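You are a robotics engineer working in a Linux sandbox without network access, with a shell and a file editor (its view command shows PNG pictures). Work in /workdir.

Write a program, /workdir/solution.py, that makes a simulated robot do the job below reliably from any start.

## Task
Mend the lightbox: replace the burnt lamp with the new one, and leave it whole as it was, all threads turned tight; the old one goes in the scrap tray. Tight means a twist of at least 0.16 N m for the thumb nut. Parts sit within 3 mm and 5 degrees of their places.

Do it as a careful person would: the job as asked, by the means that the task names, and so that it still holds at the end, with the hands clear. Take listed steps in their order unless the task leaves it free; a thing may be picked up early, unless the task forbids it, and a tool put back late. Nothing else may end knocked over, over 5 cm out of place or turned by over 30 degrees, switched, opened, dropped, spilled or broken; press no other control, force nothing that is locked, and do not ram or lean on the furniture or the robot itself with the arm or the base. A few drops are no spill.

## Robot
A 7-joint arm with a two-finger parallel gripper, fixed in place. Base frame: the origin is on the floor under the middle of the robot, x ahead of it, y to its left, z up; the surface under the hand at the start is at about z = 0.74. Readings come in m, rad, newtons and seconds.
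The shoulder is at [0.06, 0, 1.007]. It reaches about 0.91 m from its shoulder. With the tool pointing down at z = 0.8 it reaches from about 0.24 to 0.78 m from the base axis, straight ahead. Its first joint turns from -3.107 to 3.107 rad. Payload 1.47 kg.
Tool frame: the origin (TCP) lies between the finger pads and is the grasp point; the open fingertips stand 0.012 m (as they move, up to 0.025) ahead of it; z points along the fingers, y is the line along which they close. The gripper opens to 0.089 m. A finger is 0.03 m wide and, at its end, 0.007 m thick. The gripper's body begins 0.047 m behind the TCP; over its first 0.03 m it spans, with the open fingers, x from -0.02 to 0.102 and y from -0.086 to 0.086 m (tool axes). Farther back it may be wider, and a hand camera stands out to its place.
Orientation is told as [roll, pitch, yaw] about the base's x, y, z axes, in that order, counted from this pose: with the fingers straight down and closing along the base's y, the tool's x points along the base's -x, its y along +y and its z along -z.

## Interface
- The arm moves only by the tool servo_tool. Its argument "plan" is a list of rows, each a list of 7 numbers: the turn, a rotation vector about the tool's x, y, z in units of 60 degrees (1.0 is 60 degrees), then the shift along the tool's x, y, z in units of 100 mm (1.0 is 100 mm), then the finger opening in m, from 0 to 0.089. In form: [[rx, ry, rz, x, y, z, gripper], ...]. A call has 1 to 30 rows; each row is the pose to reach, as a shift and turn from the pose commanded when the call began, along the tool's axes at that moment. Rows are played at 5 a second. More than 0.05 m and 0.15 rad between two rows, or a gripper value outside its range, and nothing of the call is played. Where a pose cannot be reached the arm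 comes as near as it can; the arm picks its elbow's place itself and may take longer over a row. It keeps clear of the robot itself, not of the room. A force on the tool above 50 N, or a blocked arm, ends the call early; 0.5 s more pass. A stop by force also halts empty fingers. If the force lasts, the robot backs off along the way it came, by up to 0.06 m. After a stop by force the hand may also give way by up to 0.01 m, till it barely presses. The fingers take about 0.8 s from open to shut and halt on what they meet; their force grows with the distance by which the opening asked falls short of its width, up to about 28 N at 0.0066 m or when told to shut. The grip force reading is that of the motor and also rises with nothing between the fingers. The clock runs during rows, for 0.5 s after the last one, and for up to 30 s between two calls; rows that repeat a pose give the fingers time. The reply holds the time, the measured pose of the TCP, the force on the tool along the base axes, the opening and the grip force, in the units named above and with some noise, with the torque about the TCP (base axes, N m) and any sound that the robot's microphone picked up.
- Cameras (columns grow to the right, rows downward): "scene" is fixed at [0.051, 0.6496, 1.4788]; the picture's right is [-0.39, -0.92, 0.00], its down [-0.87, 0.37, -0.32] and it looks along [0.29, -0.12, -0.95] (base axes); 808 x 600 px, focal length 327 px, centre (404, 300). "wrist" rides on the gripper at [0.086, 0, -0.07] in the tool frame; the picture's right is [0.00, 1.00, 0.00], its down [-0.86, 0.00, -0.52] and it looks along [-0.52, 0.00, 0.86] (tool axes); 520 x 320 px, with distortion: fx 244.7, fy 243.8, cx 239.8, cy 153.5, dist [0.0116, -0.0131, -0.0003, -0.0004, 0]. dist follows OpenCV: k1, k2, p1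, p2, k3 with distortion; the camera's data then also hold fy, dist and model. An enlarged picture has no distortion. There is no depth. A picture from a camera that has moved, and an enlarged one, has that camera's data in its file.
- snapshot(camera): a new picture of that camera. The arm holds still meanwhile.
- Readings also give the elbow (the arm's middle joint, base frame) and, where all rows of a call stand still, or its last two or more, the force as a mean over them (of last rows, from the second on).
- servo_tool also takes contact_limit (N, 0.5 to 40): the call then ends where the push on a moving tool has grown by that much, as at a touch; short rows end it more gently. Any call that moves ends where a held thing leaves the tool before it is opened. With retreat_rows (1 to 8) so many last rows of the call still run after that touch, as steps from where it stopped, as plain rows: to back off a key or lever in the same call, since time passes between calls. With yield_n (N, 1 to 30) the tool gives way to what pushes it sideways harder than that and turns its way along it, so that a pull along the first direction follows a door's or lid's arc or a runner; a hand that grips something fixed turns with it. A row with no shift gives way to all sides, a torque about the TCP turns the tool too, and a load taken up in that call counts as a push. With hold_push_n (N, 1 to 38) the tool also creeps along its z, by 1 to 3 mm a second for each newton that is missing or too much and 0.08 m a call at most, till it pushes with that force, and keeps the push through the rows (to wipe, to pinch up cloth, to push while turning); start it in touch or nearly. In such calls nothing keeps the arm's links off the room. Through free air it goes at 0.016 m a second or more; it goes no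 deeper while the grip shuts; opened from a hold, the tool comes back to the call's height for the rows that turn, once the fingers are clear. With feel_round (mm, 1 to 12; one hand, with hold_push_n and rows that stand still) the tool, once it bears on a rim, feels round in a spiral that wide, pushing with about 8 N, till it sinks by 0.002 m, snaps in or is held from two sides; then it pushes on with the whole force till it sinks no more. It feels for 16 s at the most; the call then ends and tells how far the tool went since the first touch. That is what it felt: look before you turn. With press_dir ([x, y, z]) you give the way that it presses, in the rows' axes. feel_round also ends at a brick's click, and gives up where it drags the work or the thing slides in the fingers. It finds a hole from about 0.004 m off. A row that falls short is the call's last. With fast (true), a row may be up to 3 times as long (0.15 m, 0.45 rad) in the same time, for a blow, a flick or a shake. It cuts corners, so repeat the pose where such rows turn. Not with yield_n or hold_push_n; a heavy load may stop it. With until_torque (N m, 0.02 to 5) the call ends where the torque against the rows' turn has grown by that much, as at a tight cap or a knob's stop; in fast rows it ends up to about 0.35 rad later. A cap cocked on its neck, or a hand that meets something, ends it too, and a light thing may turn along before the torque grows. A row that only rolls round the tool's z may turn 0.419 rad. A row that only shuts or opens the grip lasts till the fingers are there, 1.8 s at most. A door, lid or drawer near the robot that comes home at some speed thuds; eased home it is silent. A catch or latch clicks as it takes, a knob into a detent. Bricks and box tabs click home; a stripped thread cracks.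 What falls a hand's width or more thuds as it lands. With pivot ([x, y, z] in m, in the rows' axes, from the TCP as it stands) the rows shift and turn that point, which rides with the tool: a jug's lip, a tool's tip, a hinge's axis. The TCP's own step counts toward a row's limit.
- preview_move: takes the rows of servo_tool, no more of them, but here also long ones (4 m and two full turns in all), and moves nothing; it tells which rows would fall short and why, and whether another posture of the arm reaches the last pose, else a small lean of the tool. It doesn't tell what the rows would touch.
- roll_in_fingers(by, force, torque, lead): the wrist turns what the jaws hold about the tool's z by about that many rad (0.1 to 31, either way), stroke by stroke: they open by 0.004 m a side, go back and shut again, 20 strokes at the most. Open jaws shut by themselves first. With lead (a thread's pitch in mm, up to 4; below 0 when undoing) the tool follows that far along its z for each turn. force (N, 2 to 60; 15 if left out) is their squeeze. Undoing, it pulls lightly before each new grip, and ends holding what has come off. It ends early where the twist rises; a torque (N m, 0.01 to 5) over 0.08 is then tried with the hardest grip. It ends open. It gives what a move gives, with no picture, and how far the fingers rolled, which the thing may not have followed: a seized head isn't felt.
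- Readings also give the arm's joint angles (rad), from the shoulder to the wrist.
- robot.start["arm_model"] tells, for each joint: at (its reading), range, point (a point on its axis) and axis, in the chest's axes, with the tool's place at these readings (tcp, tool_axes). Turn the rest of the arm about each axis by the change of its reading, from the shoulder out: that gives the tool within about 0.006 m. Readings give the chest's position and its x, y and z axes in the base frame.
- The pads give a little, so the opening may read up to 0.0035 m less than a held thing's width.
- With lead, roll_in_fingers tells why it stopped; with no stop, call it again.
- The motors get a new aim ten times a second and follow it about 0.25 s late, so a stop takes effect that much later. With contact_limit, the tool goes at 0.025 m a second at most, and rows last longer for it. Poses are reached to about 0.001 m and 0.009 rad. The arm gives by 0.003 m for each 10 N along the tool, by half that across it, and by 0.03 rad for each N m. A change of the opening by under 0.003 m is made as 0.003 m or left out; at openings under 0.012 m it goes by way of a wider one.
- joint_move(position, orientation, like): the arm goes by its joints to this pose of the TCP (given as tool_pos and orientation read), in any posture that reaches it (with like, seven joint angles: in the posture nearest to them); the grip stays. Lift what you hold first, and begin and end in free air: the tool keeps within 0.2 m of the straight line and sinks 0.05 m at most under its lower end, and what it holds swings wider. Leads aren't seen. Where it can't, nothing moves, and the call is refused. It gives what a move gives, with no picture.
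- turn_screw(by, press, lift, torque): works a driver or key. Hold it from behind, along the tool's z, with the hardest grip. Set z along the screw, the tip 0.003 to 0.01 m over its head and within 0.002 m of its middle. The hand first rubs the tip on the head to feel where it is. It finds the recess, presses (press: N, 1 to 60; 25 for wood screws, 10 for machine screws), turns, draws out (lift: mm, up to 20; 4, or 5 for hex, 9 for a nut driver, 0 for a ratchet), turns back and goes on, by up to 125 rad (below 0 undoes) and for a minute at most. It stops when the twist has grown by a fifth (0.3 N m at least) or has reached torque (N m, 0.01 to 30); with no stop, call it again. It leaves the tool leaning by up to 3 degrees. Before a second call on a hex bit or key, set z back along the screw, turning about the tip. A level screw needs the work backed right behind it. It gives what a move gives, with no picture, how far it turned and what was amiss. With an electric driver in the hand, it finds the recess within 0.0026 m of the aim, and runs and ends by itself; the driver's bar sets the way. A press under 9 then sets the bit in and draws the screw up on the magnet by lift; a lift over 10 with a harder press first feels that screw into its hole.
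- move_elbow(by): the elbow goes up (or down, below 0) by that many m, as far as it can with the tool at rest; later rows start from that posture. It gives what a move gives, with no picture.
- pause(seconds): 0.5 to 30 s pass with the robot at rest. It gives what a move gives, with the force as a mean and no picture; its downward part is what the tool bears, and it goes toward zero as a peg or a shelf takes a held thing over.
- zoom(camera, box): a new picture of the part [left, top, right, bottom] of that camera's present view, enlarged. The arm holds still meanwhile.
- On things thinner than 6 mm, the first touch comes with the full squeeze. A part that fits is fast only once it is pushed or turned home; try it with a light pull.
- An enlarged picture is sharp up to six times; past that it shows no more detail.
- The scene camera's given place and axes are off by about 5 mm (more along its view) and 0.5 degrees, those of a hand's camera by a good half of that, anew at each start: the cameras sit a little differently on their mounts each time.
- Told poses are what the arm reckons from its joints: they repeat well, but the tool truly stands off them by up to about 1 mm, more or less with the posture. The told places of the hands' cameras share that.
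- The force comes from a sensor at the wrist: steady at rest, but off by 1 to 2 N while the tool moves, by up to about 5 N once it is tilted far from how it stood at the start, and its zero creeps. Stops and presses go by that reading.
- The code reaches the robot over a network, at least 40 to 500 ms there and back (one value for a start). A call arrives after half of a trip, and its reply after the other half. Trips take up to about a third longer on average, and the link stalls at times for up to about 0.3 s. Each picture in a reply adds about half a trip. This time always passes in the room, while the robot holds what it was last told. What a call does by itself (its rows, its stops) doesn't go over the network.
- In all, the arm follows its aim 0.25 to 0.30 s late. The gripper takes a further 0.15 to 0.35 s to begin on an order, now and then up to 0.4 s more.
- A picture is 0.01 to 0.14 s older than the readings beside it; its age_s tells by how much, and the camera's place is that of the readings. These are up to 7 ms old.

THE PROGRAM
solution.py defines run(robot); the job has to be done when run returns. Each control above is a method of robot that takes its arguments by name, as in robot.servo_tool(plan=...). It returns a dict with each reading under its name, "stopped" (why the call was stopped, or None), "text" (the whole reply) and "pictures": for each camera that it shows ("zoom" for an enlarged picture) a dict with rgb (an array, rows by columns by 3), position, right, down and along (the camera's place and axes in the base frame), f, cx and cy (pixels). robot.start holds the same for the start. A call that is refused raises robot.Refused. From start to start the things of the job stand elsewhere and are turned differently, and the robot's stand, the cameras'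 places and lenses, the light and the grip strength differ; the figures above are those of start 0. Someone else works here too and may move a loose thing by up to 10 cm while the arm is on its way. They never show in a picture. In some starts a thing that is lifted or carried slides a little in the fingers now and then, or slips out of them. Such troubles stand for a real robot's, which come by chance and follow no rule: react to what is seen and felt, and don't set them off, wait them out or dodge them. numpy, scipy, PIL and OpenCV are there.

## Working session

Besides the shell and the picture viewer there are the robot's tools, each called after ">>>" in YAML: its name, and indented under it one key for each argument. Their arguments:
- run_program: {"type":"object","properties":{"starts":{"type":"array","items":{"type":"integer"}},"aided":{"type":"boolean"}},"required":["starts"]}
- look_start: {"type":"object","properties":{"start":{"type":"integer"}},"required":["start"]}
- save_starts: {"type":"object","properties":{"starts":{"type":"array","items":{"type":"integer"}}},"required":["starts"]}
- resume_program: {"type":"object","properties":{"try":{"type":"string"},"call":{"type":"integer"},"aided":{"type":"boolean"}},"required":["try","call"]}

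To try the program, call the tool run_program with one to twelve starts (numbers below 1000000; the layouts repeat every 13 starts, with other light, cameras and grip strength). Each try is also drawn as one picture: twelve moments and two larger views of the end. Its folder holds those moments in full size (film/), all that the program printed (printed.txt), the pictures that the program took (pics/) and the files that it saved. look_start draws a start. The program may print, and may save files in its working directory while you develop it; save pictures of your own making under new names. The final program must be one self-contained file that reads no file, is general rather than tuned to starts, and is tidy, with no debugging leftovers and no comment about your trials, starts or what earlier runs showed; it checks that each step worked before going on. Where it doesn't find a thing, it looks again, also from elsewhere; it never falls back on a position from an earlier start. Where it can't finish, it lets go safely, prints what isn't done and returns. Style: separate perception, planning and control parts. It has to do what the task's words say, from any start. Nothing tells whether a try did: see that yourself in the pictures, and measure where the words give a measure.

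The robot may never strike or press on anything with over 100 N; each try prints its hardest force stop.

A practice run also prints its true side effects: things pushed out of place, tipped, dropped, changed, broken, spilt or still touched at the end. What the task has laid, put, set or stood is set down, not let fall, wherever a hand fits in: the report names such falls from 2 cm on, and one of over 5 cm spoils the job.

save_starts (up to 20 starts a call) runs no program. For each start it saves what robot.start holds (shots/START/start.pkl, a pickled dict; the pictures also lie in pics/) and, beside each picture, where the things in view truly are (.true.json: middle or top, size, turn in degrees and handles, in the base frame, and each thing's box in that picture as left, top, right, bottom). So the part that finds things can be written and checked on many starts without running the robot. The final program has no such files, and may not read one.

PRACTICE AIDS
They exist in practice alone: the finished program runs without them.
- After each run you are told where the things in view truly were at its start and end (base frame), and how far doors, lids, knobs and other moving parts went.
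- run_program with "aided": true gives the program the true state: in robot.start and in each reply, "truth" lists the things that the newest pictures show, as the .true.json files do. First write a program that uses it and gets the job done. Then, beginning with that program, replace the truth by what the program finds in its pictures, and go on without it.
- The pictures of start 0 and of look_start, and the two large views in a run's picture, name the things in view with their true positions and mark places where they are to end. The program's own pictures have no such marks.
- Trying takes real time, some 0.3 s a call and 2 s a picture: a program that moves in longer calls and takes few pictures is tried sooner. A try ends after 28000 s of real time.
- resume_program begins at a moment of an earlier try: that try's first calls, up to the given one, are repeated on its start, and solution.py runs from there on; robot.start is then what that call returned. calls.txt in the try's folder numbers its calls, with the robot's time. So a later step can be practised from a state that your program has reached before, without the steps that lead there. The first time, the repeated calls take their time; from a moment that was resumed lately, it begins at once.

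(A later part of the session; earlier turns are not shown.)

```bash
                cost += 200 * self.strain(tool, gap)
            if cost < best_cost:
                best, best_cost = tool, cost
        return best

    @staticmethod
    def grip_pose(thing, heading, shift, pitch=0.0, tip=0.0, grip=None):
        """The tool's pose in the thing's frame when it holds the thing with this lean."""
        depth = tip_depth(thing.size[1])
        turned = flat(yaw=heading) @ pose(turn=(tip, 0, 0)) @ pose(turn=(0, -pitch, 0)) @ FINGERS_DOWN
        pinch = carried(turned, [-min(0.010, 0.025 * pitch), 0, depth - 0.005])
        half = thing.size[1] / 2 + (0.016 if tip else 0)
        lowest = carried(turned, lattice(0.015, half, depth, 2, 2))[:, 2].min()
        return flat(shift - pinch[0], -pinch[1], (thing.grip if grip is None else grip) - lowest) @ turned

    def opening_for(self, thing, tool, extra=0.0):
        """The widest useful opening that fits between the thing's neighbours, and its crowding."""
        options = [(self.crowding(tool, thing.size[1] + extra + play, thing), -play) for play in (0.016, 0.010, 0.006)]
        crowding, play = min(options)
        return thing.size[1] + extra - play, crowding

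    def upright_grasp(self, thing, goal=None, grip=None):
        """The best tool pose and opening for taking the thing from above, or None.

        With a goal, the hand has to be able to bring the thing there too.
        """
        if thing.round:
            square_on = self.bearing(thing.place[:3, 3]) - yaw_of(thing.place)
            holds = [(square_on + roll, 0.0, 0.0) for roll in np.arange(-4, 5) * 0.4]
        else:
            holds = [(heading, np.cos(heading) * (thing.shift + more), more)
                     for heading in (0, np.pi) for more in (0, 0.02, 0.04)]
        options = []
        for heading, shift, more in holds:
            hold = self.grip_pose(thing, heading, shift, grip=grip)
            tool = thing.place @ hold
            opening, crowding = self.opening_for(thing, tool)
            strain = self.strain(tool, opening, 0.02)
            rolls = [self.roll_and_lean(tool)[0]]
            if goal is not None:
                strain += self.strain(goal @ hold, opening, 0.02)
                rolls.append(self.roll_and_lean(goal @ hold)[0])
            if strain < 0.005:
                options.append((300 * (strain + crowding) + 20 * more + 0.3 * max(map(abs, rolls)), tool, opening))
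        return min(options, key=lambda option: option[0])[1:] if options else None

    def leaning_grasp(self, thing, grip):
        """The tool pose, opening and resulting grasp for a thing that an upright hand cannot take.

        A narrow, light thing may also be taken askew or from the side: the closing jaws square it up.
        """
        narrow = thing.size[1] < 0.02
        ends = thing.size[0] / 2 - (0.017 if narrow else 0.09)
        headings = ([self.bearing(thing.place[:3, 3]) - yaw_of(thing.place) + turn for turn in (0, 0.4, -0.4)]
                    if thing.round else (0, np.pi))
        options = []
        for heading, shift, pitch, skew, tip in itertools.product(
                headings, (0,) if thing.round else np.linspace(-ends, ends, 5), np.arange(0, 0.95, 0.15),
                np.arange(-3, 4) * 0.17 if narrow else (0,), (0, 0.17, -0.17, 0.34, -0.34) if narrow else (0,)):
            tool = thing.place @ self.grip_pose(thing, heading + skew, shift, pitch, tip, grip)
            cost = 0.5 * pitch + 1.5 * abs(skew) + 3 * abs(tip) + 3 * abs(shift)
            options.append((cost + 300 * max(0, 0.012 - self.spare_reach(tool)), tool, skew,
                            self.grip_pose(thing, heading, shift, pitch, 0, grip)))
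        best, best_cost = None, np.inf
        for cost, tool, skew, hold in sorted(options, key=lambda option: option[0]):
            if cost < best_cost:
                opening, crowding = self.opening_for(thing, tool, 0.038 * abs(skew))
                cost += 300 * (crowding + self.strain(tool, opening))
            if cost < best_cost:
                best, best_cost = (tool, opening, inverse(hold)), cost
        return best if best_cost < 8 else None

    def room(self, but):
        """The map of the distance to the nearest thing or to the end of the bare table."""
        table = self.world.table
        return np.min([table.bare] + [thing.distance(table.points) for thing in self.world.lying(but)], 0)

    def layings(self, thing, room, near, reach, yaws):
        """Ways to lay the thing round `near`: their positions, their yaws and the room round each."""
        middles = square(flat(*near[:2, 3], self.world.level), reach, 0.01).reshape(-1, 3)
        rooms = [self.world.table.at(room, middles[:, None] + carried(flat(yaw=yaw), thing.footprint())).min(1)
                 for yaw in yaws]
        return np.tile(middles, (len(yaws), 1)), np.repeat(yaws, len(middles)), np.concatenate(rooms)

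    def free_place(self, thing, heading, near, spoken_for=()):
        """A free place for the thing; `heading` is the hand's heading in the thing's frame."""
        table, room = self.world.table, self.room(thing)
        for other in spoken_for:
            room = np.minimum(room, other.distance(table.points))
        yaws = [self.bearing(near[:3, 3]) - heading] if thing.round else np.arange(0, 2 * np.pi, np.pi / 18)
        middles, yaws, rooms = self.layings(thing, room, near, 0.45, yaws)
        radius, roll = self.radius(middles), abs(wrap(yaws + heading - self.bearing(middles)))
        cost = (40 * np.maximum(0.04 - rooms, 0) + 300 * np.maximum(0.018 - rooms, 0)
                + norm(middles[:, :2] - near[:2, 3], axis=1) + 0.05 * roll + 3 * np.maximum(roll - 1.7, 0)
                + 3 * np.maximum(radius - 0.58, 0) + 100 * np.maximum(radius - FARTHEST + 0.025, 0)
                + 100 * np.maximum(NEAREST + 0.03 - radius, 0)
                + 10 * np.maximum(0.16 - table.at(table.tall, middles), 0))
        best = cost.argmin()
        return flat(*middles[best], yaws[best]) if rooms[best] > 0.005 else None

    def awkwardness(self, middles, yaws):
        """How badly the lightbox would stand here for turning its nuts with the hand upright."""
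        table = self.world.table
        along = STUD_X * np.stack([np.cos(yaws), np.sin(yaws), 0 * yaws], -1)
        studs = np.stack([middles + along, middles - along])
        radius = self.radius(studs)
        return (np.maximum(radius - FARTHEST, 0) + np.maximum(NEAREST - radius, 0)
                + np.maximum(0.09 - table.at(table.tall, studs), 0)).max(0)

    def box_is_workable(self):
        place = self.world.box.place
        return self.awkwardness(place[:3, 3], yaw_of(place)) < 0.005

    def box_place(self, near, workable):
        """The place nearest to `near` that the lightbox can be slid to; if asked, one good for working."""
        box, table = self.world.box, self.world.table
        room = self.room(box)
        turns = np.arange(-10, 11) * 0.08
        middles, yaws, rooms = self.layings(box, room, near, 0.25, yaw_of(near) + turns)
        cost = norm(middles[:, :2] - near[:2, 3], axis=1) + 0.15 * abs(yaws - yaw_of(near))
        if workable:
            cost += 30 * self.awkwardness(middles, yaws) + 4 * np.maximum(0.03 - rooms, 0)
        least = min(0.01, *(table.at(room, carried(place, box.footprint())).min() for place in (box.place, near)))
        least = max(least, -0.02) - 0.003
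        for best in (index for index in cost.argsort() if rooms[index] > least):
            goal = flat(*middles[best], yaws[best])
            swept = [carried(blend(box.place, goal, part), box.footprint()) for part in np.linspace(0.1, 1, 10)]
            if table.at(room, np.vstack(swept)).min() > least:
                return goal
        return box.place


E
cat > e_control.py <<'E'
# ---------------------------------------------------------------------------------------------
# Control: the arm, its touch and its grip
# ---------------------------------------------------------------------------------------------

class Mishap(Exception):
    """A step went wrong in a way that a new look and a new try may mend."""


class NotDone(Exception):
    """A step cannot be done."""


STROKE = 3.0    # the turn of a nut for each grip


class Arm:
    """Moves the tool through absolute poses; `aim` is the pose that the arm was last told to hold."""

    def __init__(self, robot):
        self.robot = robot
        self.reading = robot.start
        self.aim = self.tool
        self.opening = WIDE_OPEN if self.reading['finger_force'] < 3 and self.gap > 0.085 else self.gap
        self.loaded = False

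    @property
    def tool(self):
        return tool_pose(self.reading)

    @property
    def gap(self):
        return self.reading['finger_gap']

    @property
    def roll(self):
        return -self.reading['joint angles'][6]

    @property
    def load(self):
        """The mean force and the torque on the tool in the last still rows."""
        return np.array(self.reading.get('mean force', self.reading['ft_force'])), np.array(self.reading['moment'])

    def play(self, poses, openings=None, **options):
        """Plays the poses as rows. True if all were reached, False if the arm was stopped."""
        rows = list(zip(poses, [self.opening] * len(poses) if openings is None else openings))
        while rows:
            steps = [inverse(self.aim) @ tool for tool, _ in rows[:30]]
            steps = list(itertools.takewhile(lambda step: norm(turn_of(step)) < 3.1, steps))
            sent, rows = rows[:len(steps)], rows[len(steps):]
            self.reading = self.robot.servo_tool(
                plan=[[*map(float, turn_of(step) / (np.pi / 3)), *map(float, step[:3, 3] / 0.1), float(opening)]
                      for step, (_, opening) in zip(steps, sent)], **options)
            self.aim, self.opening = sent[-1]
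            short = 'out of reach' in self.reading['text']
            if short or self.reading['stopped']:
                self.aim = self.tool
            if self.loaded and self.opening == 0 and self.gap < 0.008:
                self.loaded = False
                raise Mishap('it slipped out of the fingers')
            if short:
                raise Mishap('a pose was out of reach')
            if self.reading['stopped']:
                return False
        return True

    def follow(self, poses, opening=None):
        """Goes along a free way and comes to rest; the opening changes at its end."""
        openings = [self.opening] * len(poses) + [self.opening if opening is None else opening] * 2
        if not self.play(poses + poses[-1:] * 2, openings):
            raise Mishap(f'the arm was stopped: {self.reading["stopped"]}')

    def move(self, goal, step=0.02):
        self.follow(straight(self.aim, goal, step))

    def rest(self):
        self.follow([self.aim])

    def settle(self, goal):
        """Takes out what error remains at the goal; a small swing of the wrist frees its last joint."""
        for _ in range(4):
            error = inverse(self.tool) @ goal
            if norm(error[:3, 3]) < 0.0003 and norm(turn_of(error)) < 0.0025:
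                break
            swing = [goal @ flat(yaw=0.03)] * 2 if abs(turn_of(error)[2]) > 0.002 else []
            self.aim = self.aim @ inverse(pose(error[:3, 3]))
            self.follow(swing + [goal])

    def feel_to(self, goal, limit=3.0, step=0.003):
        """Goes straight toward the goal until it touches something; gives how far short it stopped."""
        if self.play(straight(self.aim, goal, step), contact_limit=limit):
            return 0.0
        return norm(self.tool[:3, 3] - goal[:3, 3])

    def set_opening(self, opening):
        self.loaded = False
        self.play([self.aim] * 2, [opening] * 2)

    def shut_on(self, width):
        """Shuts the fingers; True if they then hold something of this width."""
        self.set_opening(0.0)
        self.loaded = -0.004 < self.gap - width < 0.003
        return self.loaded

    def ease_elbow(self):
        """Brings the elbow back up when it has swung to the side."""
        if abs(self.reading['joint angles'][2]) > 0.45:
            self.reading = self.robot.move_elbow(by=0.3)
            self.aim = self.tool

    def stroke(self, way, rise, opening, **options):
        """Opens, turns back, grips and gives the nut between the fingers one stroke.

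        `way` is 1 for undoing and -1 for doing up. The hand stands where the stroke is to end,
        `rise` short of its height there. False if the stroke was stopped.
        """
        end = self.aim
        back = [end @ flat(yaw=way * STROKE * k / 8) for k in range(9)]
        self.loaded = False
        self.play(back + back[-1:], [opening] * 9 + [0.0])
        return self.play([raised(tool, rise * k / 8) for k, tool in enumerate(back[::-1])], **options)

    def twist(self, by, torque):
        """Turns the nut with the hardest grip; True if the twist rose to the torque. It ends open."""
        self.loaded = False
        self.reading = self.robot.roll_in_fingers(by=by, force=40, torque=torque,
                                                  lead=float(np.sign(by)) * THREAD_PITCH * 1000)
        self.aim, self.opening = self.tool, min(self.gap, WIDE_OPEN)
        return 'rose to the torque' in (self.reading['stopped'] or '')

    def pull(self, distance):
        """Pulls the held thing up a little and lets it back; gives the force that this took."""
        start = self.aim
        self.rest()
        slack = self.load[0][2]
        self.follow([raised(start, distance)] * 2)
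        taut = self.load[0][2]
        self.follow([start])
        return slack - taut


E
cat > f_job.py <<'E'
# ---------------------------------------------------------------------------------------------
# The job
# ---------------------------------------------------------------------------------------------

LOOK_HEIGHT = 0.125
TIGHT = 0.24
NUDGES = [(0, 0), (0, 0), (1, 0), (-1, 0), (0, 1), (0, -1), (1, 1), (-1, -1), (1, -1), (-1, 1)]


class Job:
    def __init__(self, robot):
        self.robot = robot
        self.world, self.eyes, self.arm = World(), Eyes(robot), Arm(robot)
        shoulder = np.add(robot.start['chest position'], robot.start['arm_model']['point'][1])
        self.plan = Planner(self.world, shoulder)
        self.home = None
        self.box_was_slid = False

    # Getting about

    def go(self, goal, opening=None):
        arm = self.arm
        arm.follow(self.plan.route(arm.aim, goal, arm.gap, arm.roll), opening)
        if not self.world.held:
            arm.ease_elbow()

    def look_from(self, tool):
        self.go(tool, None if self.world.held else WIDE_OPEN)
        if not self.world.held and self.arm.gap < WIDE_OPEN - 0.003:
            self.arm.rest()
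        return self.look()

    def look(self):
        """A view from where the hand is. The grasp on a held part is measured anew in it."""
        world = self.world
        view = self.eyes.hand(self.arm.gap)
        if world.held:
            match, place = find_in_hand(view, world.held, view.tool @ world.grasp)
            if match > FAIR_MATCH:
                world.grasp = inverse(view.tool) @ place
            view.cover(view.tool @ world.grasp, world.held.shape.blocks)
        return view

    def easy_heading(self, thing):
        """The heading along the thing that rolls the wrist least."""
        bearing = self.plan.bearing(thing.place[:3, 3])
        return bearing if thing.round else bearing + wrap(2 * (yaw_of(thing.place) - bearing)) / 2

    # Finding things

    def sweep(self, bearing, lean=0.68):
        """Views of the table from high above, round this bearing."""
        bearings = bearing + np.array([-0.6, -0.2, 0.2, 0.6])
        if self.plan.bearing(self.arm.aim[:3, 3]) > bearing:
            bearings = bearings[::-1]
        views = []
        for each in bearings:
            position = self.plan.point(each, 0.55, self.world.level + 0.31)
            self.go(self.plan.hand(position, 0, self.plan.outward(position, lean)), 0.02)
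            views.append(self.eyes.hand(self.arm.gap))
        return views

    def survey(self):
        """Finds the lightbox, the tray and the new lamp, and maps the table."""
        world, plan = self.world, self.plan
        match, place = find_far([self.eyes.scene()], world.box, flat(z=world.level), 1.0)
        bearing = plan.bearing((place if match > FAIR_MATCH else self.arm.aim)[:3, 3])
        views = []
        for turn, lean in ((0, 0.68), (0, 0.9), (0.9, 0.68), (-0.9, 0.68), (0, 0.4)):
            views += self.sweep(bearing + turn, lean)
            around = flat(*plan.point(bearing + turn, 0.6, world.level))
            for thing in (world.box, world.tray, world.lamp):
                if thing.place is None:
                    match, place = find_far(views, thing, around, 0.6)
                    if match > GOOD_MATCH:
                        world.set_place(thing, levelled(place, world.level))
                if thing is world.box and thing.place is not None:
                    self.take_grey(views)
            if len(world.lying()) == 3:
                world.table = Table(views, world.level, world.lying())
                return
        missing = [thing.name for thing in (world.box, world.tray, world.lamp) if thing.place is None]
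        raise NotDone('not found: ' + ', '.join(missing))

    def take_grey(self, views):
        greys = [grey for view in views if (grey := grey_round(view, self.world.box.place)) is not None]
        if greys:
            self.eyes.grey = np.median(greys, 0)
            for view in views:
                view.grey = self.eyes.grey

    def feel_table(self):
        """Measures the table's height by a light touch on a free spot."""
        world, arm = self.world, self.arm
        spot = self.free_place(world.nuts[0], 0.0, world.box.place)
        touching = spot @ flat(z=tip_depth(0.02)) @ FINGERS_DOWN
        self.go(raised(touching, 0.02), 0.02)
        short = arm.feel_to(raised(touching, -0.02), 2.5, 0.0015)
        level = arm.tool[2, 3] - tip_depth(0.02)
        arm.move(raised(arm.aim, 0.02))
        if short and abs(level - world.level) < 0.016:
            world.level = level
        for thing in world.lying():
            world.set_place(thing, at_height(thing.place, world.level))

    def calibrate(self):
        """Measures how the hand's camera sits, from views of the lightbox at different headings."""
        world, box = self.world, self.world.box
        spots = carried(box.place, box.footprint(0.005, NUT_SEAT))
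        bearing = self.plan.bearing(box.place[:3, 3])
        views, sightings = [], []
        for roll, height in ((-2.0, 0.16), (-0.7, 0.12), (0.7, 0.16), (2.0, 0.12)):
            field = self.eyes.field(WIDE_OPEN, world)
            view = self.look_from(self.plan.vantage(field, spots, bearing + roll, height, WIDE_OPEN, (0,)))
            match, place = find_near(view, box, 0.02, np.arange(-3, 4) * 0.003, UNSURE_HEIGHT)
            if match > FAIR_MATCH:
                views.append(view)
                sightings.append(place)
        result = calibrate(views, sightings, box.shape, world.level) if len(views) >= 3 else None
        if result is None:
            self.locate(box, spreads=UNSURE_HEIGHT)
            raise Mishap('the views of the lightbox disagree')
        self.eyes.correct(result[0])
        world.set_place(box, result[1])
        self.home = box.place

    def locate(self, thing, heading=None, focus=None, spreads=ON_TABLE):
        """Looks at a thing from close by and notes its place; looks farther afield if it is gone."""
        world = self.world
        misses = 0
        for _ in range(8):
            spots = carried(thing.place, thing.footprint(0.004 + 0.03 * misses, thing.size[2] / 2)
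                            if focus is None or misses else focus)
            facing = (self.easy_heading(thing) if heading is None else heading) + (0, 0, 1.2, -1.2)[misses % 4]
            height = (LOOK_HEIGHT if not world.held else 0.10) + 0.04 * misses
            gap = self.arm.gap if world.held else WIDE_OPEN
            view = self.look_from(self.plan.vantage(self.eyes.field(gap, world), spots, facing, height, gap))
            match, place = self.recognise(view, thing, spreads)
            if match < FAIR_MATCH:
                misses += 1
                if misses == 4:
                    break
                continue
            steady = apart(place, thing.place) < 0.012 and abs(wrap(yaw_of(place) - yaw_of(thing.place))) < 0.1
            world.set_place(thing, levelled(place, world.level))
            if steady and not misses:
                return view
            misses = 0
        raise Mishap(f'the {thing.name} is not to be seen')

    def recognise(self, view, thing, spreads):
        if thing.round:
            for other in self.world.lying(thing):
                view.cover(other.place, other.shape.blocks)
        near = find_near(view, thing, 0.012, spreads=spreads)
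        if near[0] > GOOD_MATCH:
            return near
        return max(near, find_near(view, thing, 0.15, spreads=spreads), key=lambda match: match[0])

    def free_place(self, thing, heading, near):
        """A free place for the thing that leaves room for the bigger parts still to come off."""
        world, spoken_for = self.world, []
        for other in (world.face, world.frame):
            if other.seated and other is not thing and other.size[2] > thing.size[2] * (not thing.round):
                spoken_for.append(copy.copy(other))
                spoken_for[-1].place = self.plan.free_place(
                    other, self.easy_heading(other) - yaw_of(other.place), world.box.place, spoken_for[:-1])
                if spoken_for[-1].place is None:
                    spoken_for.pop()
        place = self.plan.free_place(thing, heading, near, spoken_for)
        if place is None:
            place = self.plan.free_place(thing, heading, near)
        if place is None:
            raise NotDone(f'there is no free place for the {thing.name}')
        return place

    # Taking and laying down

    def reach_down(self, thing, tool, opening):
        """Brings the open fingers down round a thing and shuts them on it."""
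        arm = self.arm
        above = raised(tool, thing.size[2] + 0.008)
        self.go(above, opening)
        arm.settle(above)
        if arm.feel_to(tool) > 0.003 and arm.feel_to(tool, 5.0, 0.002) > 0.003:
            arm.move(above)
            raise Mishap(f'the fingers met something beside the {thing.name}')
        if not arm.shut_on(thing.size[1]):
            arm.set_opening(opening)
            arm.move(above)
            raise Mishap(f'the fingers did not get the {thing.name}')

    def take(self, part, tool, opening, grasp=None):
        """Grips a part and lifts it clear."""
        self.reach_down(part, tool, opening)
        self.lift(part, inverse(tool) @ part.place if grasp is None else grasp)

    def lift(self, part, grasp):
        world, arm = self.world, self.arm
        world.held, world.grasp = part, grasp
        rise = 0.008 + (part.entry if part.seated else 0.004)
        world.set_seated(part, False)
        arm.move(raised(arm.aim, rise), 0.006)

    def let_go(self, place):
        """Opens the fingers a little round the held part, which now lies at this place, and draws back."""
        world, arm = self.world, self.arm
        part, world.held = world.held, None
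        part.place = place
        arm.set_opening(part.size[1] + 0.007)
        arm.move(raised(arm.aim, part.size[2] + 0.008), 0.01)

    def set_down(self, place):
        """Sets the held part down gently at this place."""
        world, arm = self.world, self.arm
        self.go(raised(place @ inverse(world.grasp), 0.012))
        self.look()
        tool = place @ inverse(world.grasp)
        arm.move(raised(tool, 0.008))
        short = arm.feel_to(raised(tool, -0.008), 2.5, 0.0015)
        if not short or arm.tool[2, 3] - tool[2, 3] > 0.004:
            arm.move(raised(tool, 0.02))
            raise Mishap(f'the {world.held.name} found no level footing')
        self.let_go(place)

    def park(self):
        """Lays the held part on a free place of the table."""
        world = self.world
        heading = yaw_of(inverse(world.grasp))
        self.set_down(self.free_place(world.held, heading, world.box.place))

    def fetch(self, part, goal):
        """Takes a loose part so that it can be brought to the goal, laying it nearer first if need be."""
        for _ in range(3):
            self.locate(part)
            if part is not self.world.face and goal is not None and not part.round:
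                options = [self.plan.upright_grasp(part, goal @ flat(yaw=turn)) for turn in (0, np.pi)]
                grasp = min((each for each in options if each), default=None,
                            key=lambda each: abs(self.plan.roll_and_lean(each[0])[0]))
            else:
                grasp = self.plan.upright_grasp(part, goal)
            if grasp:
                return self.take(part, *grasp)
            grasp = self.plan.leaning_grasp(part, 0.002)
            if grasp is None:
                raise NotDone(f'the {part.name} is out of reach')
            self.take(part, *grasp)
            self.look()
            self.park()
        raise Mishap(f'the {part.name} could not be brought within reach')

    # The lightbox

    def slide_box(self, near, workable):
        """Slides the lightbox over the table, holding it by its uppermost wide part."""
        world, arm, box = self.world, self.arm, self.world.box
        goal = self.plan.box_place(near, workable)
        handle = Thing(box.name, box.shape, (0.240, 0.048, FACE_SEAT), LAMP_SEAT + 0.003)
        for cover in (world.face, world.frame):
            if cover.seated:
                handle.size[1:], handle.grip = (cover.size[1], cover.seat[2, 3] + cover.size[2]), cover.seat[2, 3]
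        handle.place = box.place
        tool, opening, grasp = self.plan.slide_grasp(handle, goal)
        self.reach_down(handle, tool, opening)
        self.box_was_slid = True
        way = [raised(blend(box.place, goal, part) @ inverse(grasp), 0.002)
               for part in np.linspace(0, 1, 4 + int(apart(box.place, goal) / 0.008
                                                     + abs(wrap(yaw_of(goal) - yaw_of(box.place))) / 0.04))]
        try:
            arm.follow(way + [goal @ inverse(grasp)])
        finally:
            world.set_place(box, levelled(arm.tool @ grasp, world.level))
        arm.set_opening(opening)
        arm.move(raised(arm.aim, 0.03), 0.01)

    def ready_box(self, heading=None):
        """Finds the lightbox and, where the hand cannot work on it as it stands, slides it nearer."""
        self.locate(self.world.box, heading)
        for _ in range(2):
            if not self.plan.box_is_workable():
                self.slide_box(self.world.box.place, workable=True)
                self.locate(self.world.box, heading)

    def put_box_back(self):
        box = self.world.box
        for _ in range(2):
            self.locate(box)
            if self.box_was_slid and (apart(box.place, self.home) > 0.008
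                                      or abs(wrap(yaw_of(box.place) - yaw_of(self.home))) > 0.06):
                self.slide_box(self.home, workable=False)
            else:
                return

    def over_nut(self, nut, roll, rise=0.0):
        return self.plan.hand(nut.place[:3, 3] + (nut.grip + tip_depth(nut.size[1]) + rise) * UP, roll)

    def unscrew(self, nut):
        """Turns a nut off its stud and lifts it."""
        arm, opening = self.arm, nut.size[1] + 0.011
        self.ready_box()
        self.reach_down(nut, self.over_nut(nut, 0.0), opening)
        arm.twist(-0.8, 0.6)
        self.go_round_nut(nut, STROKE / 2, opening)
        start = arm.aim[2, 3]
        lead = THREAD_PITCH * STROKE / (2 * np.pi)
        for count in range(1, 25):
            arm.stroke(1, min(lead, start + THREAD_LENGTH + 0.0005 - arm.aim[2, 3]), opening)
            if count * lead > 0.9 * THREAD_LENGTH and arm.pull(0.002) < 1.0:
                break
        else:
            raise Mishap('the nut did not come off')
        if not arm.shut_on(nut.size[1]):
            raise Mishap('the fingers lost the nut')
        self.lift(nut, inverse(self.plan.grip_pose(nut, 0, 0)))

    def go_round_nut(self, nut, roll, opening):
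        """Opens the fingers and rolls the hand round the nut between them."""
        arm = self.arm
        arm.set_opening(opening)
        goal = self.over_nut(nut, roll, arm.aim[2, 3] - self.over_nut(nut, 0)[2, 3])
        start = arm.roll + wrap(self.plan.roll_and_lean(arm.aim)[0] - arm.roll)
        rolls = np.linspace(start, roll, 2 + int(abs(roll - start) / 0.12))
        arm.follow([self.plan.hand(goal[:3, 3], each) for each in rolls])

    def remove(self, part):
        """Takes a part off the lightbox, or picks it up again where it has fallen, and lays it aside."""
        world = self.world
        if part.seated and part.round:
            self.unscrew(part)
        elif part.seated:
            self.ready_box()
            grasp = self.plan.upright_grasp(part)
            if grasp is None:
                raise Mishap(f'the {part.name} is out of reach')
            self.take(part, *grasp)
        elif world.held is not part:
            self.fetch(part, None)
        if part is world.burnt:
            self.scrap()
        else:
            self.park()

    def scrap(self):
        """Lays the held lamp in the tray."""
        world, tray = self.world, self.world.tray
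        self.locate(tray)
        turn = self.easy_heading(tray) - yaw_of(tray.place) - yaw_of(inverse(world.grasp))
        self.set_down(tray.place @ flat(z=TRAY_FLOOR, yaw=np.pi * round(turn / np.pi)))

    def seat_of(self, part):
        """Where the held part is to sit, turned the way that suits the wrist if it has no right way round."""
        world = self.world
        seat = world.box.place @ part.seat
        if part is world.face:
            return seat
        turns = np.arange(-np.pi, np.pi, 0.1) if part.round else (0, np.pi)
        return min((seat @ flat(yaw=turn) for turn in turns),
                   key=lambda place: abs(self.plan.roll_and_lean(place @ inverse(world.grasp))[0]))

    def insert(self, part):
        """Lowers the held part onto its pins or studs, searching round a little if it lands on them."""
        world, arm = self.world, self.arm
        rest = THREAD_LENGTH if part.round else 0.0
        for count, nudge in enumerate(NUDGES):
            if count in (0, 1, 6):
                heading = yaw_of(self.seat_of(part) @ inverse(world.grasp))
                focus = lattice(0.03, 0.03, NUT_SEAT, 3, 3) + [part.seat[0, 3], 0, 0] if part.round else None
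                self.locate(world.box, heading, focus)
                if not self.plan.box_is_workable():
                    raise Mishap('the lightbox has been moved out of easy reach')
            seat = self.seat_of(part)
            tool = seat @ flat(*(0.0016 * np.array(nudge)), rest) @ inverse(world.grasp)
            above = raised(tool, part.entry - rest + 0.004)
            self.go(above)
            arm.settle(above)
            if self.slide_on(tool, part.entry - rest):
                return seat
            arm.move(above, 0.004)
        raise Mishap(f'the {part.name} does not go on')

    def slide_on(self, tool, depth):
        """Feels whether the held part goes on; if so, brings it down to rest at this tool pose."""
        arm = self.arm
        force, torque = arm.load
        if arm.feel_to(raised(tool, depth - 0.004), 2.5, 0.0015):
            return False
        arm.rest()
        if arm.load[0][2] - force[2] > 1.5 or norm(arm.load[1] - torque) > 0.12:
            return False
        arm.feel_to(raised(tool, 0.002), 5.0, 0.003)
        arm.feel_to(raised(tool, -0.002), 3.0, 0.0015)
        return arm.tool[2, 3] - tool[2, 3] < 0.002

    def install(self, part):
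        """Puts a part in its place on the lightbox and checks that it sits there."""
        world = self.world
        if not part.seated:
            if world.held is not part:
                if not self.plan.box_is_workable():
                    self.ready_box()
                self.fetch(part, None if part.round else world.box.place @ part.seat)
            seat = self.insert(part)
            if part.round:
                world.held = None
                part.place = seat
                world.set_seated(part, True)
                self.screw_on(part)
            else:
                self.let_go(seat)
                world.set_seated(part, True)
        self.check_seat(part)

    def screw_on(self, nut):
        """Runs the nut between the fingers down its thread and tightens it."""
        arm, opening = self.arm, nut.size[1] + 0.011
        self.go_round_nut(nut, -STROKE / 2, opening)
        lead = THREAD_PITCH * STROKE / (2 * np.pi)
        for _ in range(int(THREAD_LENGTH / lead)):
            if not arm.stroke(-1, -lead, opening, until_torque=0.35):
                break
        self.tighten(nut)

    def tighten(self, nut):
        arm, opening = self.arm, nut.size[1] + 0.011
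        for _ in range(5):
            self.go_round_nut(nut, 1.2, opening)
            if arm.twist(3.0, TIGHT):
                break
        else:
            raise Mishap('the nut does not get tight')
        arm.set_opening(opening)
        arm.move(raised(arm.aim, 0.02), 0.01)

    def check_seat(self, part):
        view = self.locate(self.world.box)
        match, place = best_match([view], part.shape, [part.place], (0.002, 0.002, 0.003, 0.02, 0.02, 0.01))
        offset = inverse(part.place) @ place
        if match < FAIR_MATCH or norm(offset[:3, 3]) > 0.003:
            raise Mishap(f'the {part.name} does not sit right')

    # The whole

    def attempt(self, step, *arguments):
        """Runs a step, and runs it again after a mishap."""
        for tries_left in range(5, -1, -1):
            try:
                return step(*arguments)
            except (Mishap, self.robot.Refused) as mishap:
                print(f'Mishap: {mishap}')
                self.note_loss()
                if not tries_left:
                    raise NotDone(str(mishap)) from mishap

    def note_loss(self):
        """After a mishap, notes a part that has left the fingers as lying under them."""
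        world, arm = self.world, self.arm
        if world.held and not arm.loaded:
            world.held.place = levelled(arm.tool @ world.grasp, world.level)
            world.held = None

    def steps(self):
        world = self.world
        first, second = world.nuts
        return [('find the things', self.survey), ('feel the table', self.feel_table),
                ('measure the lightbox', self.calibrate),
                ('take off the first nut', self.remove, first), ('take off the second nut', self.remove, second),
                ('take off the frame', self.remove, world.frame), ('take off the face', self.remove, world.face),
                ('lay the burnt lamp in the tray', self.remove, world.burnt),
                ('put in the new lamp', self.install, world.lamp), ('put on the face', self.install, world.face),
                ('put on the frame', self.install, world.frame),
                ('tighten the first nut', self.install, first), ('tighten the second nut', self.install, second),
                ('put the lightbox back', self.put_box_back)]

    def withdraw(self):
        """Lays down what the hand still holds and takes the hand away."""
        world, arm = self.world, self.arm
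        if world.held:
            self.attempt(self.park)
        if arm.opening == 0:
            arm.set_opening(min(WIDE_OPEN, arm.gap + 0.01))
        position = arm.aim[:3, 3]
        self.go(self.plan.hand(self.plan.point(self.plan.bearing(position), 0.45, world.level + 0.26), 0), WIDE_OPEN)

    def run(self):
        steps = self.steps()
        try:
            while steps:
                self.attempt(*steps[0][1:])
                steps.pop(0)
            print('The lightbox is mended.')
        except NotDone as trouble:
            print(f'Not done ({trouble}): ' + '; '.join(step[0] for step in steps))
        try:
            self.withdraw()
        except (Mishap, NotDone, self.robot.Refused) as trouble:
            print(f'The hand could not be taken clear: {trouble}')


def run(robot):
    Job(robot).run()
E
python - <<'E'
s=open('/workdir/src/d_planning.py').read()
s=s.replace('''    def room(self, but):''','''    def slide_grasp(self, handle, goal):
        """The tool pose, opening and grasp for sliding the lightbox, held by `handle`, to the goal."""
        options = []
        for heading, shift, pitch in itertools.product((0, np.pi), np.arange(-3, 4) * 0.018, (0, 0.2, 0.4, 0.6)):
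            hold = self.grip_pose(handle, heading, shift, pitch)
            tool, opening = handle.place @ hold, handle.size[1] + 0.014
            trouble = (self.strain(tool, opening) + self.strain(goal @ hold, opening)
                       + sum(self.crowding(place @ hold, opening, self.world.box) for place in (handle.place, goal)))
            cost = 300 * trouble + 10 * abs(shift) + 3 * pitch + 0.1 * abs(self.roll_and_lean(tool)[0])
            options.append((cost, tool, opening, inverse(hold)))
        return min(options, key=lambda option: option[0])[1:]

    def room(self, but):''')
open('/workdir/src/d_planning.py','w').write(s)
E
cat > /workdir/dev/dbg.py <<'E'


# ---- development harness (not part of the final program) ----
import pickle, time, traceback
np.set_printoptions(precision=4, suppress=True, linewidth=200)
LOG = open('log.txt', 'w')
REC = []
def log(*a): print(*a, file=LOG, flush=True)
def show(P): return '(%.4f %.4f %.4f y%.2f t%.2f)' % (*P[:3, 3], np.degrees(yaw_of(P)), np.degrees(tilt_of(P)))
class Spy:
    def __init__(s, robot): s._r = robot; s.start = robot.start; s.Refused = robot.Refused; s.n = 0; s.truth = None; s.t = 0
    def __getattr__(s, name):
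        def call(**kw):
            s.n += 1
            r = getattr(s._r, name)(**kw)
            if name in ('snapshot', 'zoom'):
                s.truth = r.get('truth'); log('#%d snap' % s.n)
                if s.truth: log('    T', [(t['name'][:9], t['centre'], t['yaw'], t['tilt']) for t in s.truth if 'centre' in t and not any(k in t['name'] for k in ('mailer', 'leaf'))])
            elif 'tool_pos' in r:
                s.t = r['t']
                extra = [x for x in r['text'].split('\n') if x.split(':')[0] not in ('t','tool_pos','orientation','ft_force','moment','finger_gap','finger_force','joint angles','elbow','chest position','chest axes',"joints allow a turn about the tool's z of",'mean force')]
                o = {k: v for k, v in kw.items() if k != 'plan'}
                log('#%d' % s.n, name[:5], len(kw.get('plan', [])), o or '', 't', r['t'], r['tool_pos'], r['orientation'], 'F', r.get('mean force', r['ft_force']), 'M', r['moment'], 'g', r['finger_gap'], r['finger_force'], 'q3,7', r['joint angles'][2], r['joint angles'][6], extra or '')
            return r
        return call
def trace(cls, name, after=None):
    f = getattr(cls, name)
    def g(self, *a, **k):
        log('>', name, [x.name if isinstance(x, Thing) else show(x) if isinstance(x, np.ndarray) and x.shape == (4, 4) else '' for x in a])
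        try: r = f(self, *a, **k)
        except Mishap as e: log('!!', name, e); raise
        if after: after(self, r, *a)
        return r
    setattr(cls, name, g)
def spy_fn(name):
    f = globals()[name]
    def g(*a, **k):
        t0 = time.time(); r = f(*a, **k)
        log('   =', name, a[1].name, a[2] if name == 'find_near' else '', round(float(r[0]), 2), show(r[1]), '%.1fs' % (time.time() - t0),
            ('d ' + str(np.round(1e3 * np.r_[(inverse(a[2]) @ r[1])[:3, 3], turn_of(inverse(a[2]) @ r[1])], 1))) if name == 'find_in_hand' else '')
        if name != 'find_far':
            v = copy.copy(a[0]); v.rgb = np.uint8(v.rgb); v.open = v.open.copy()
            REC.append(dict(fn=name, n=SPY.n, view=v.__dict__, thing=a[1].name, shape=a[1].shape.__dict__, size=a[1].size, prior=a[1].place, args=a[2:], result=r))
        return r
    globals()[name] = g
for n in ('find_near', 'find_far', 'find_in_hand'): spy_fn(n)
for n in 'survey feel_table locate reach_down lift let_go set_down park fetch slide_box unscrew remove insert slide_on install screw_on tighten check_seat put_box_back withdraw'.split():
    if hasattr(Job, n): trace(Job, n)
trace(Job, 'calibrate', lambda s, r: log('   calib', np.round(1e3 * np.r_[s.eyes.correction[:3, 3], turn_of(s.eyes.correction)], 1), show(s.world.box.place), 'level', s.world.level))
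trace(Arm, 'settle', lambda s, r, goal: log('   settled', np.round(1e3 * np.r_[(inverse(goal) @ s.tool)[:3, 3], turn_of(inverse(goal) @ s.tool)], 1)))
_bm = best_match
def best_match(views, shape, guesses, spreads, **o):
    r = _bm(views, shape, guesses, spreads, **o)
    if spreads not in (ON_TABLE, UNSURE_HEIGHT, IN_HAND): log('   = check', round(float(r[0]), 2), np.round(1e3 * np.r_[(inverse(guesses[0]) @ r[1])[:3, 3], turn_of(inverse(guesses[0]) @ r[1])], 1))
    return r
def run(robot):
    global SPY
    SPY = Spy(robot); job = Job(SPY); t0 = time.time()
    try: job.run()
    except Exception: print(traceback.format_exc()[-900:])
    print('calls', SPY.n, 'sim', SPY.t, 'real', round(time.time() - t0))
    pickle.dump(dict(rec=REC, table=job.world.table and {k: np.float16(v) for k, v in job.world.table.__dict__.items() if k != 'points'}, corr=job.eyes.correction, mount=job.eyes.mount, grey=job.eyes.grey), open('rec.pkl', 'wb'))
E
cat > /workdir/dev/mk.sh <<'E'
#!/bin/bash
cat /workdir/src/[a-z]_*.py > /workdir/solution.py
[ "$1" != final ] && cat /workdir/dev/dbg.py >> /workdir/solution.py
python -c "compile(open('/workdir/solution.py').read(),'s','exec')"; wc -l /workdir/solution.py
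E
/workdir/dev/mk.sh; cd /workdir/dev; sed -i 's/^for s in range(13):/for s in ():/; s/tb=Table(V+\[S\]/tb=Table(V/; s/finger_blocks(.089))/finger_blocks(.089),12)/' t6.py; python t6.py
```

```text
1648 /workdir/solution.py
start1/ [(0.96, 4), (0.95, 4), (0.99, 3)] 11.9
start11 [(0.9, 3), (0.96, 4), (0.99, 2)] 12.7
start12 [(0.95, 4), (0.91, 5), (0.95, 4)] 12.0
start2/ [(0.85, 3), (0.83, 4), (0.98, 2)] 11.6
start4/ [(0.95, 4), (0.9, 3), (0.98, 3)] 11.0
start8/ [(0.91, 4), (0.89, 5), (0.93, 5)] 9.0
start9/ [(0.89, 6), (0.94, 3), (0.83, 4)] 11.7
```

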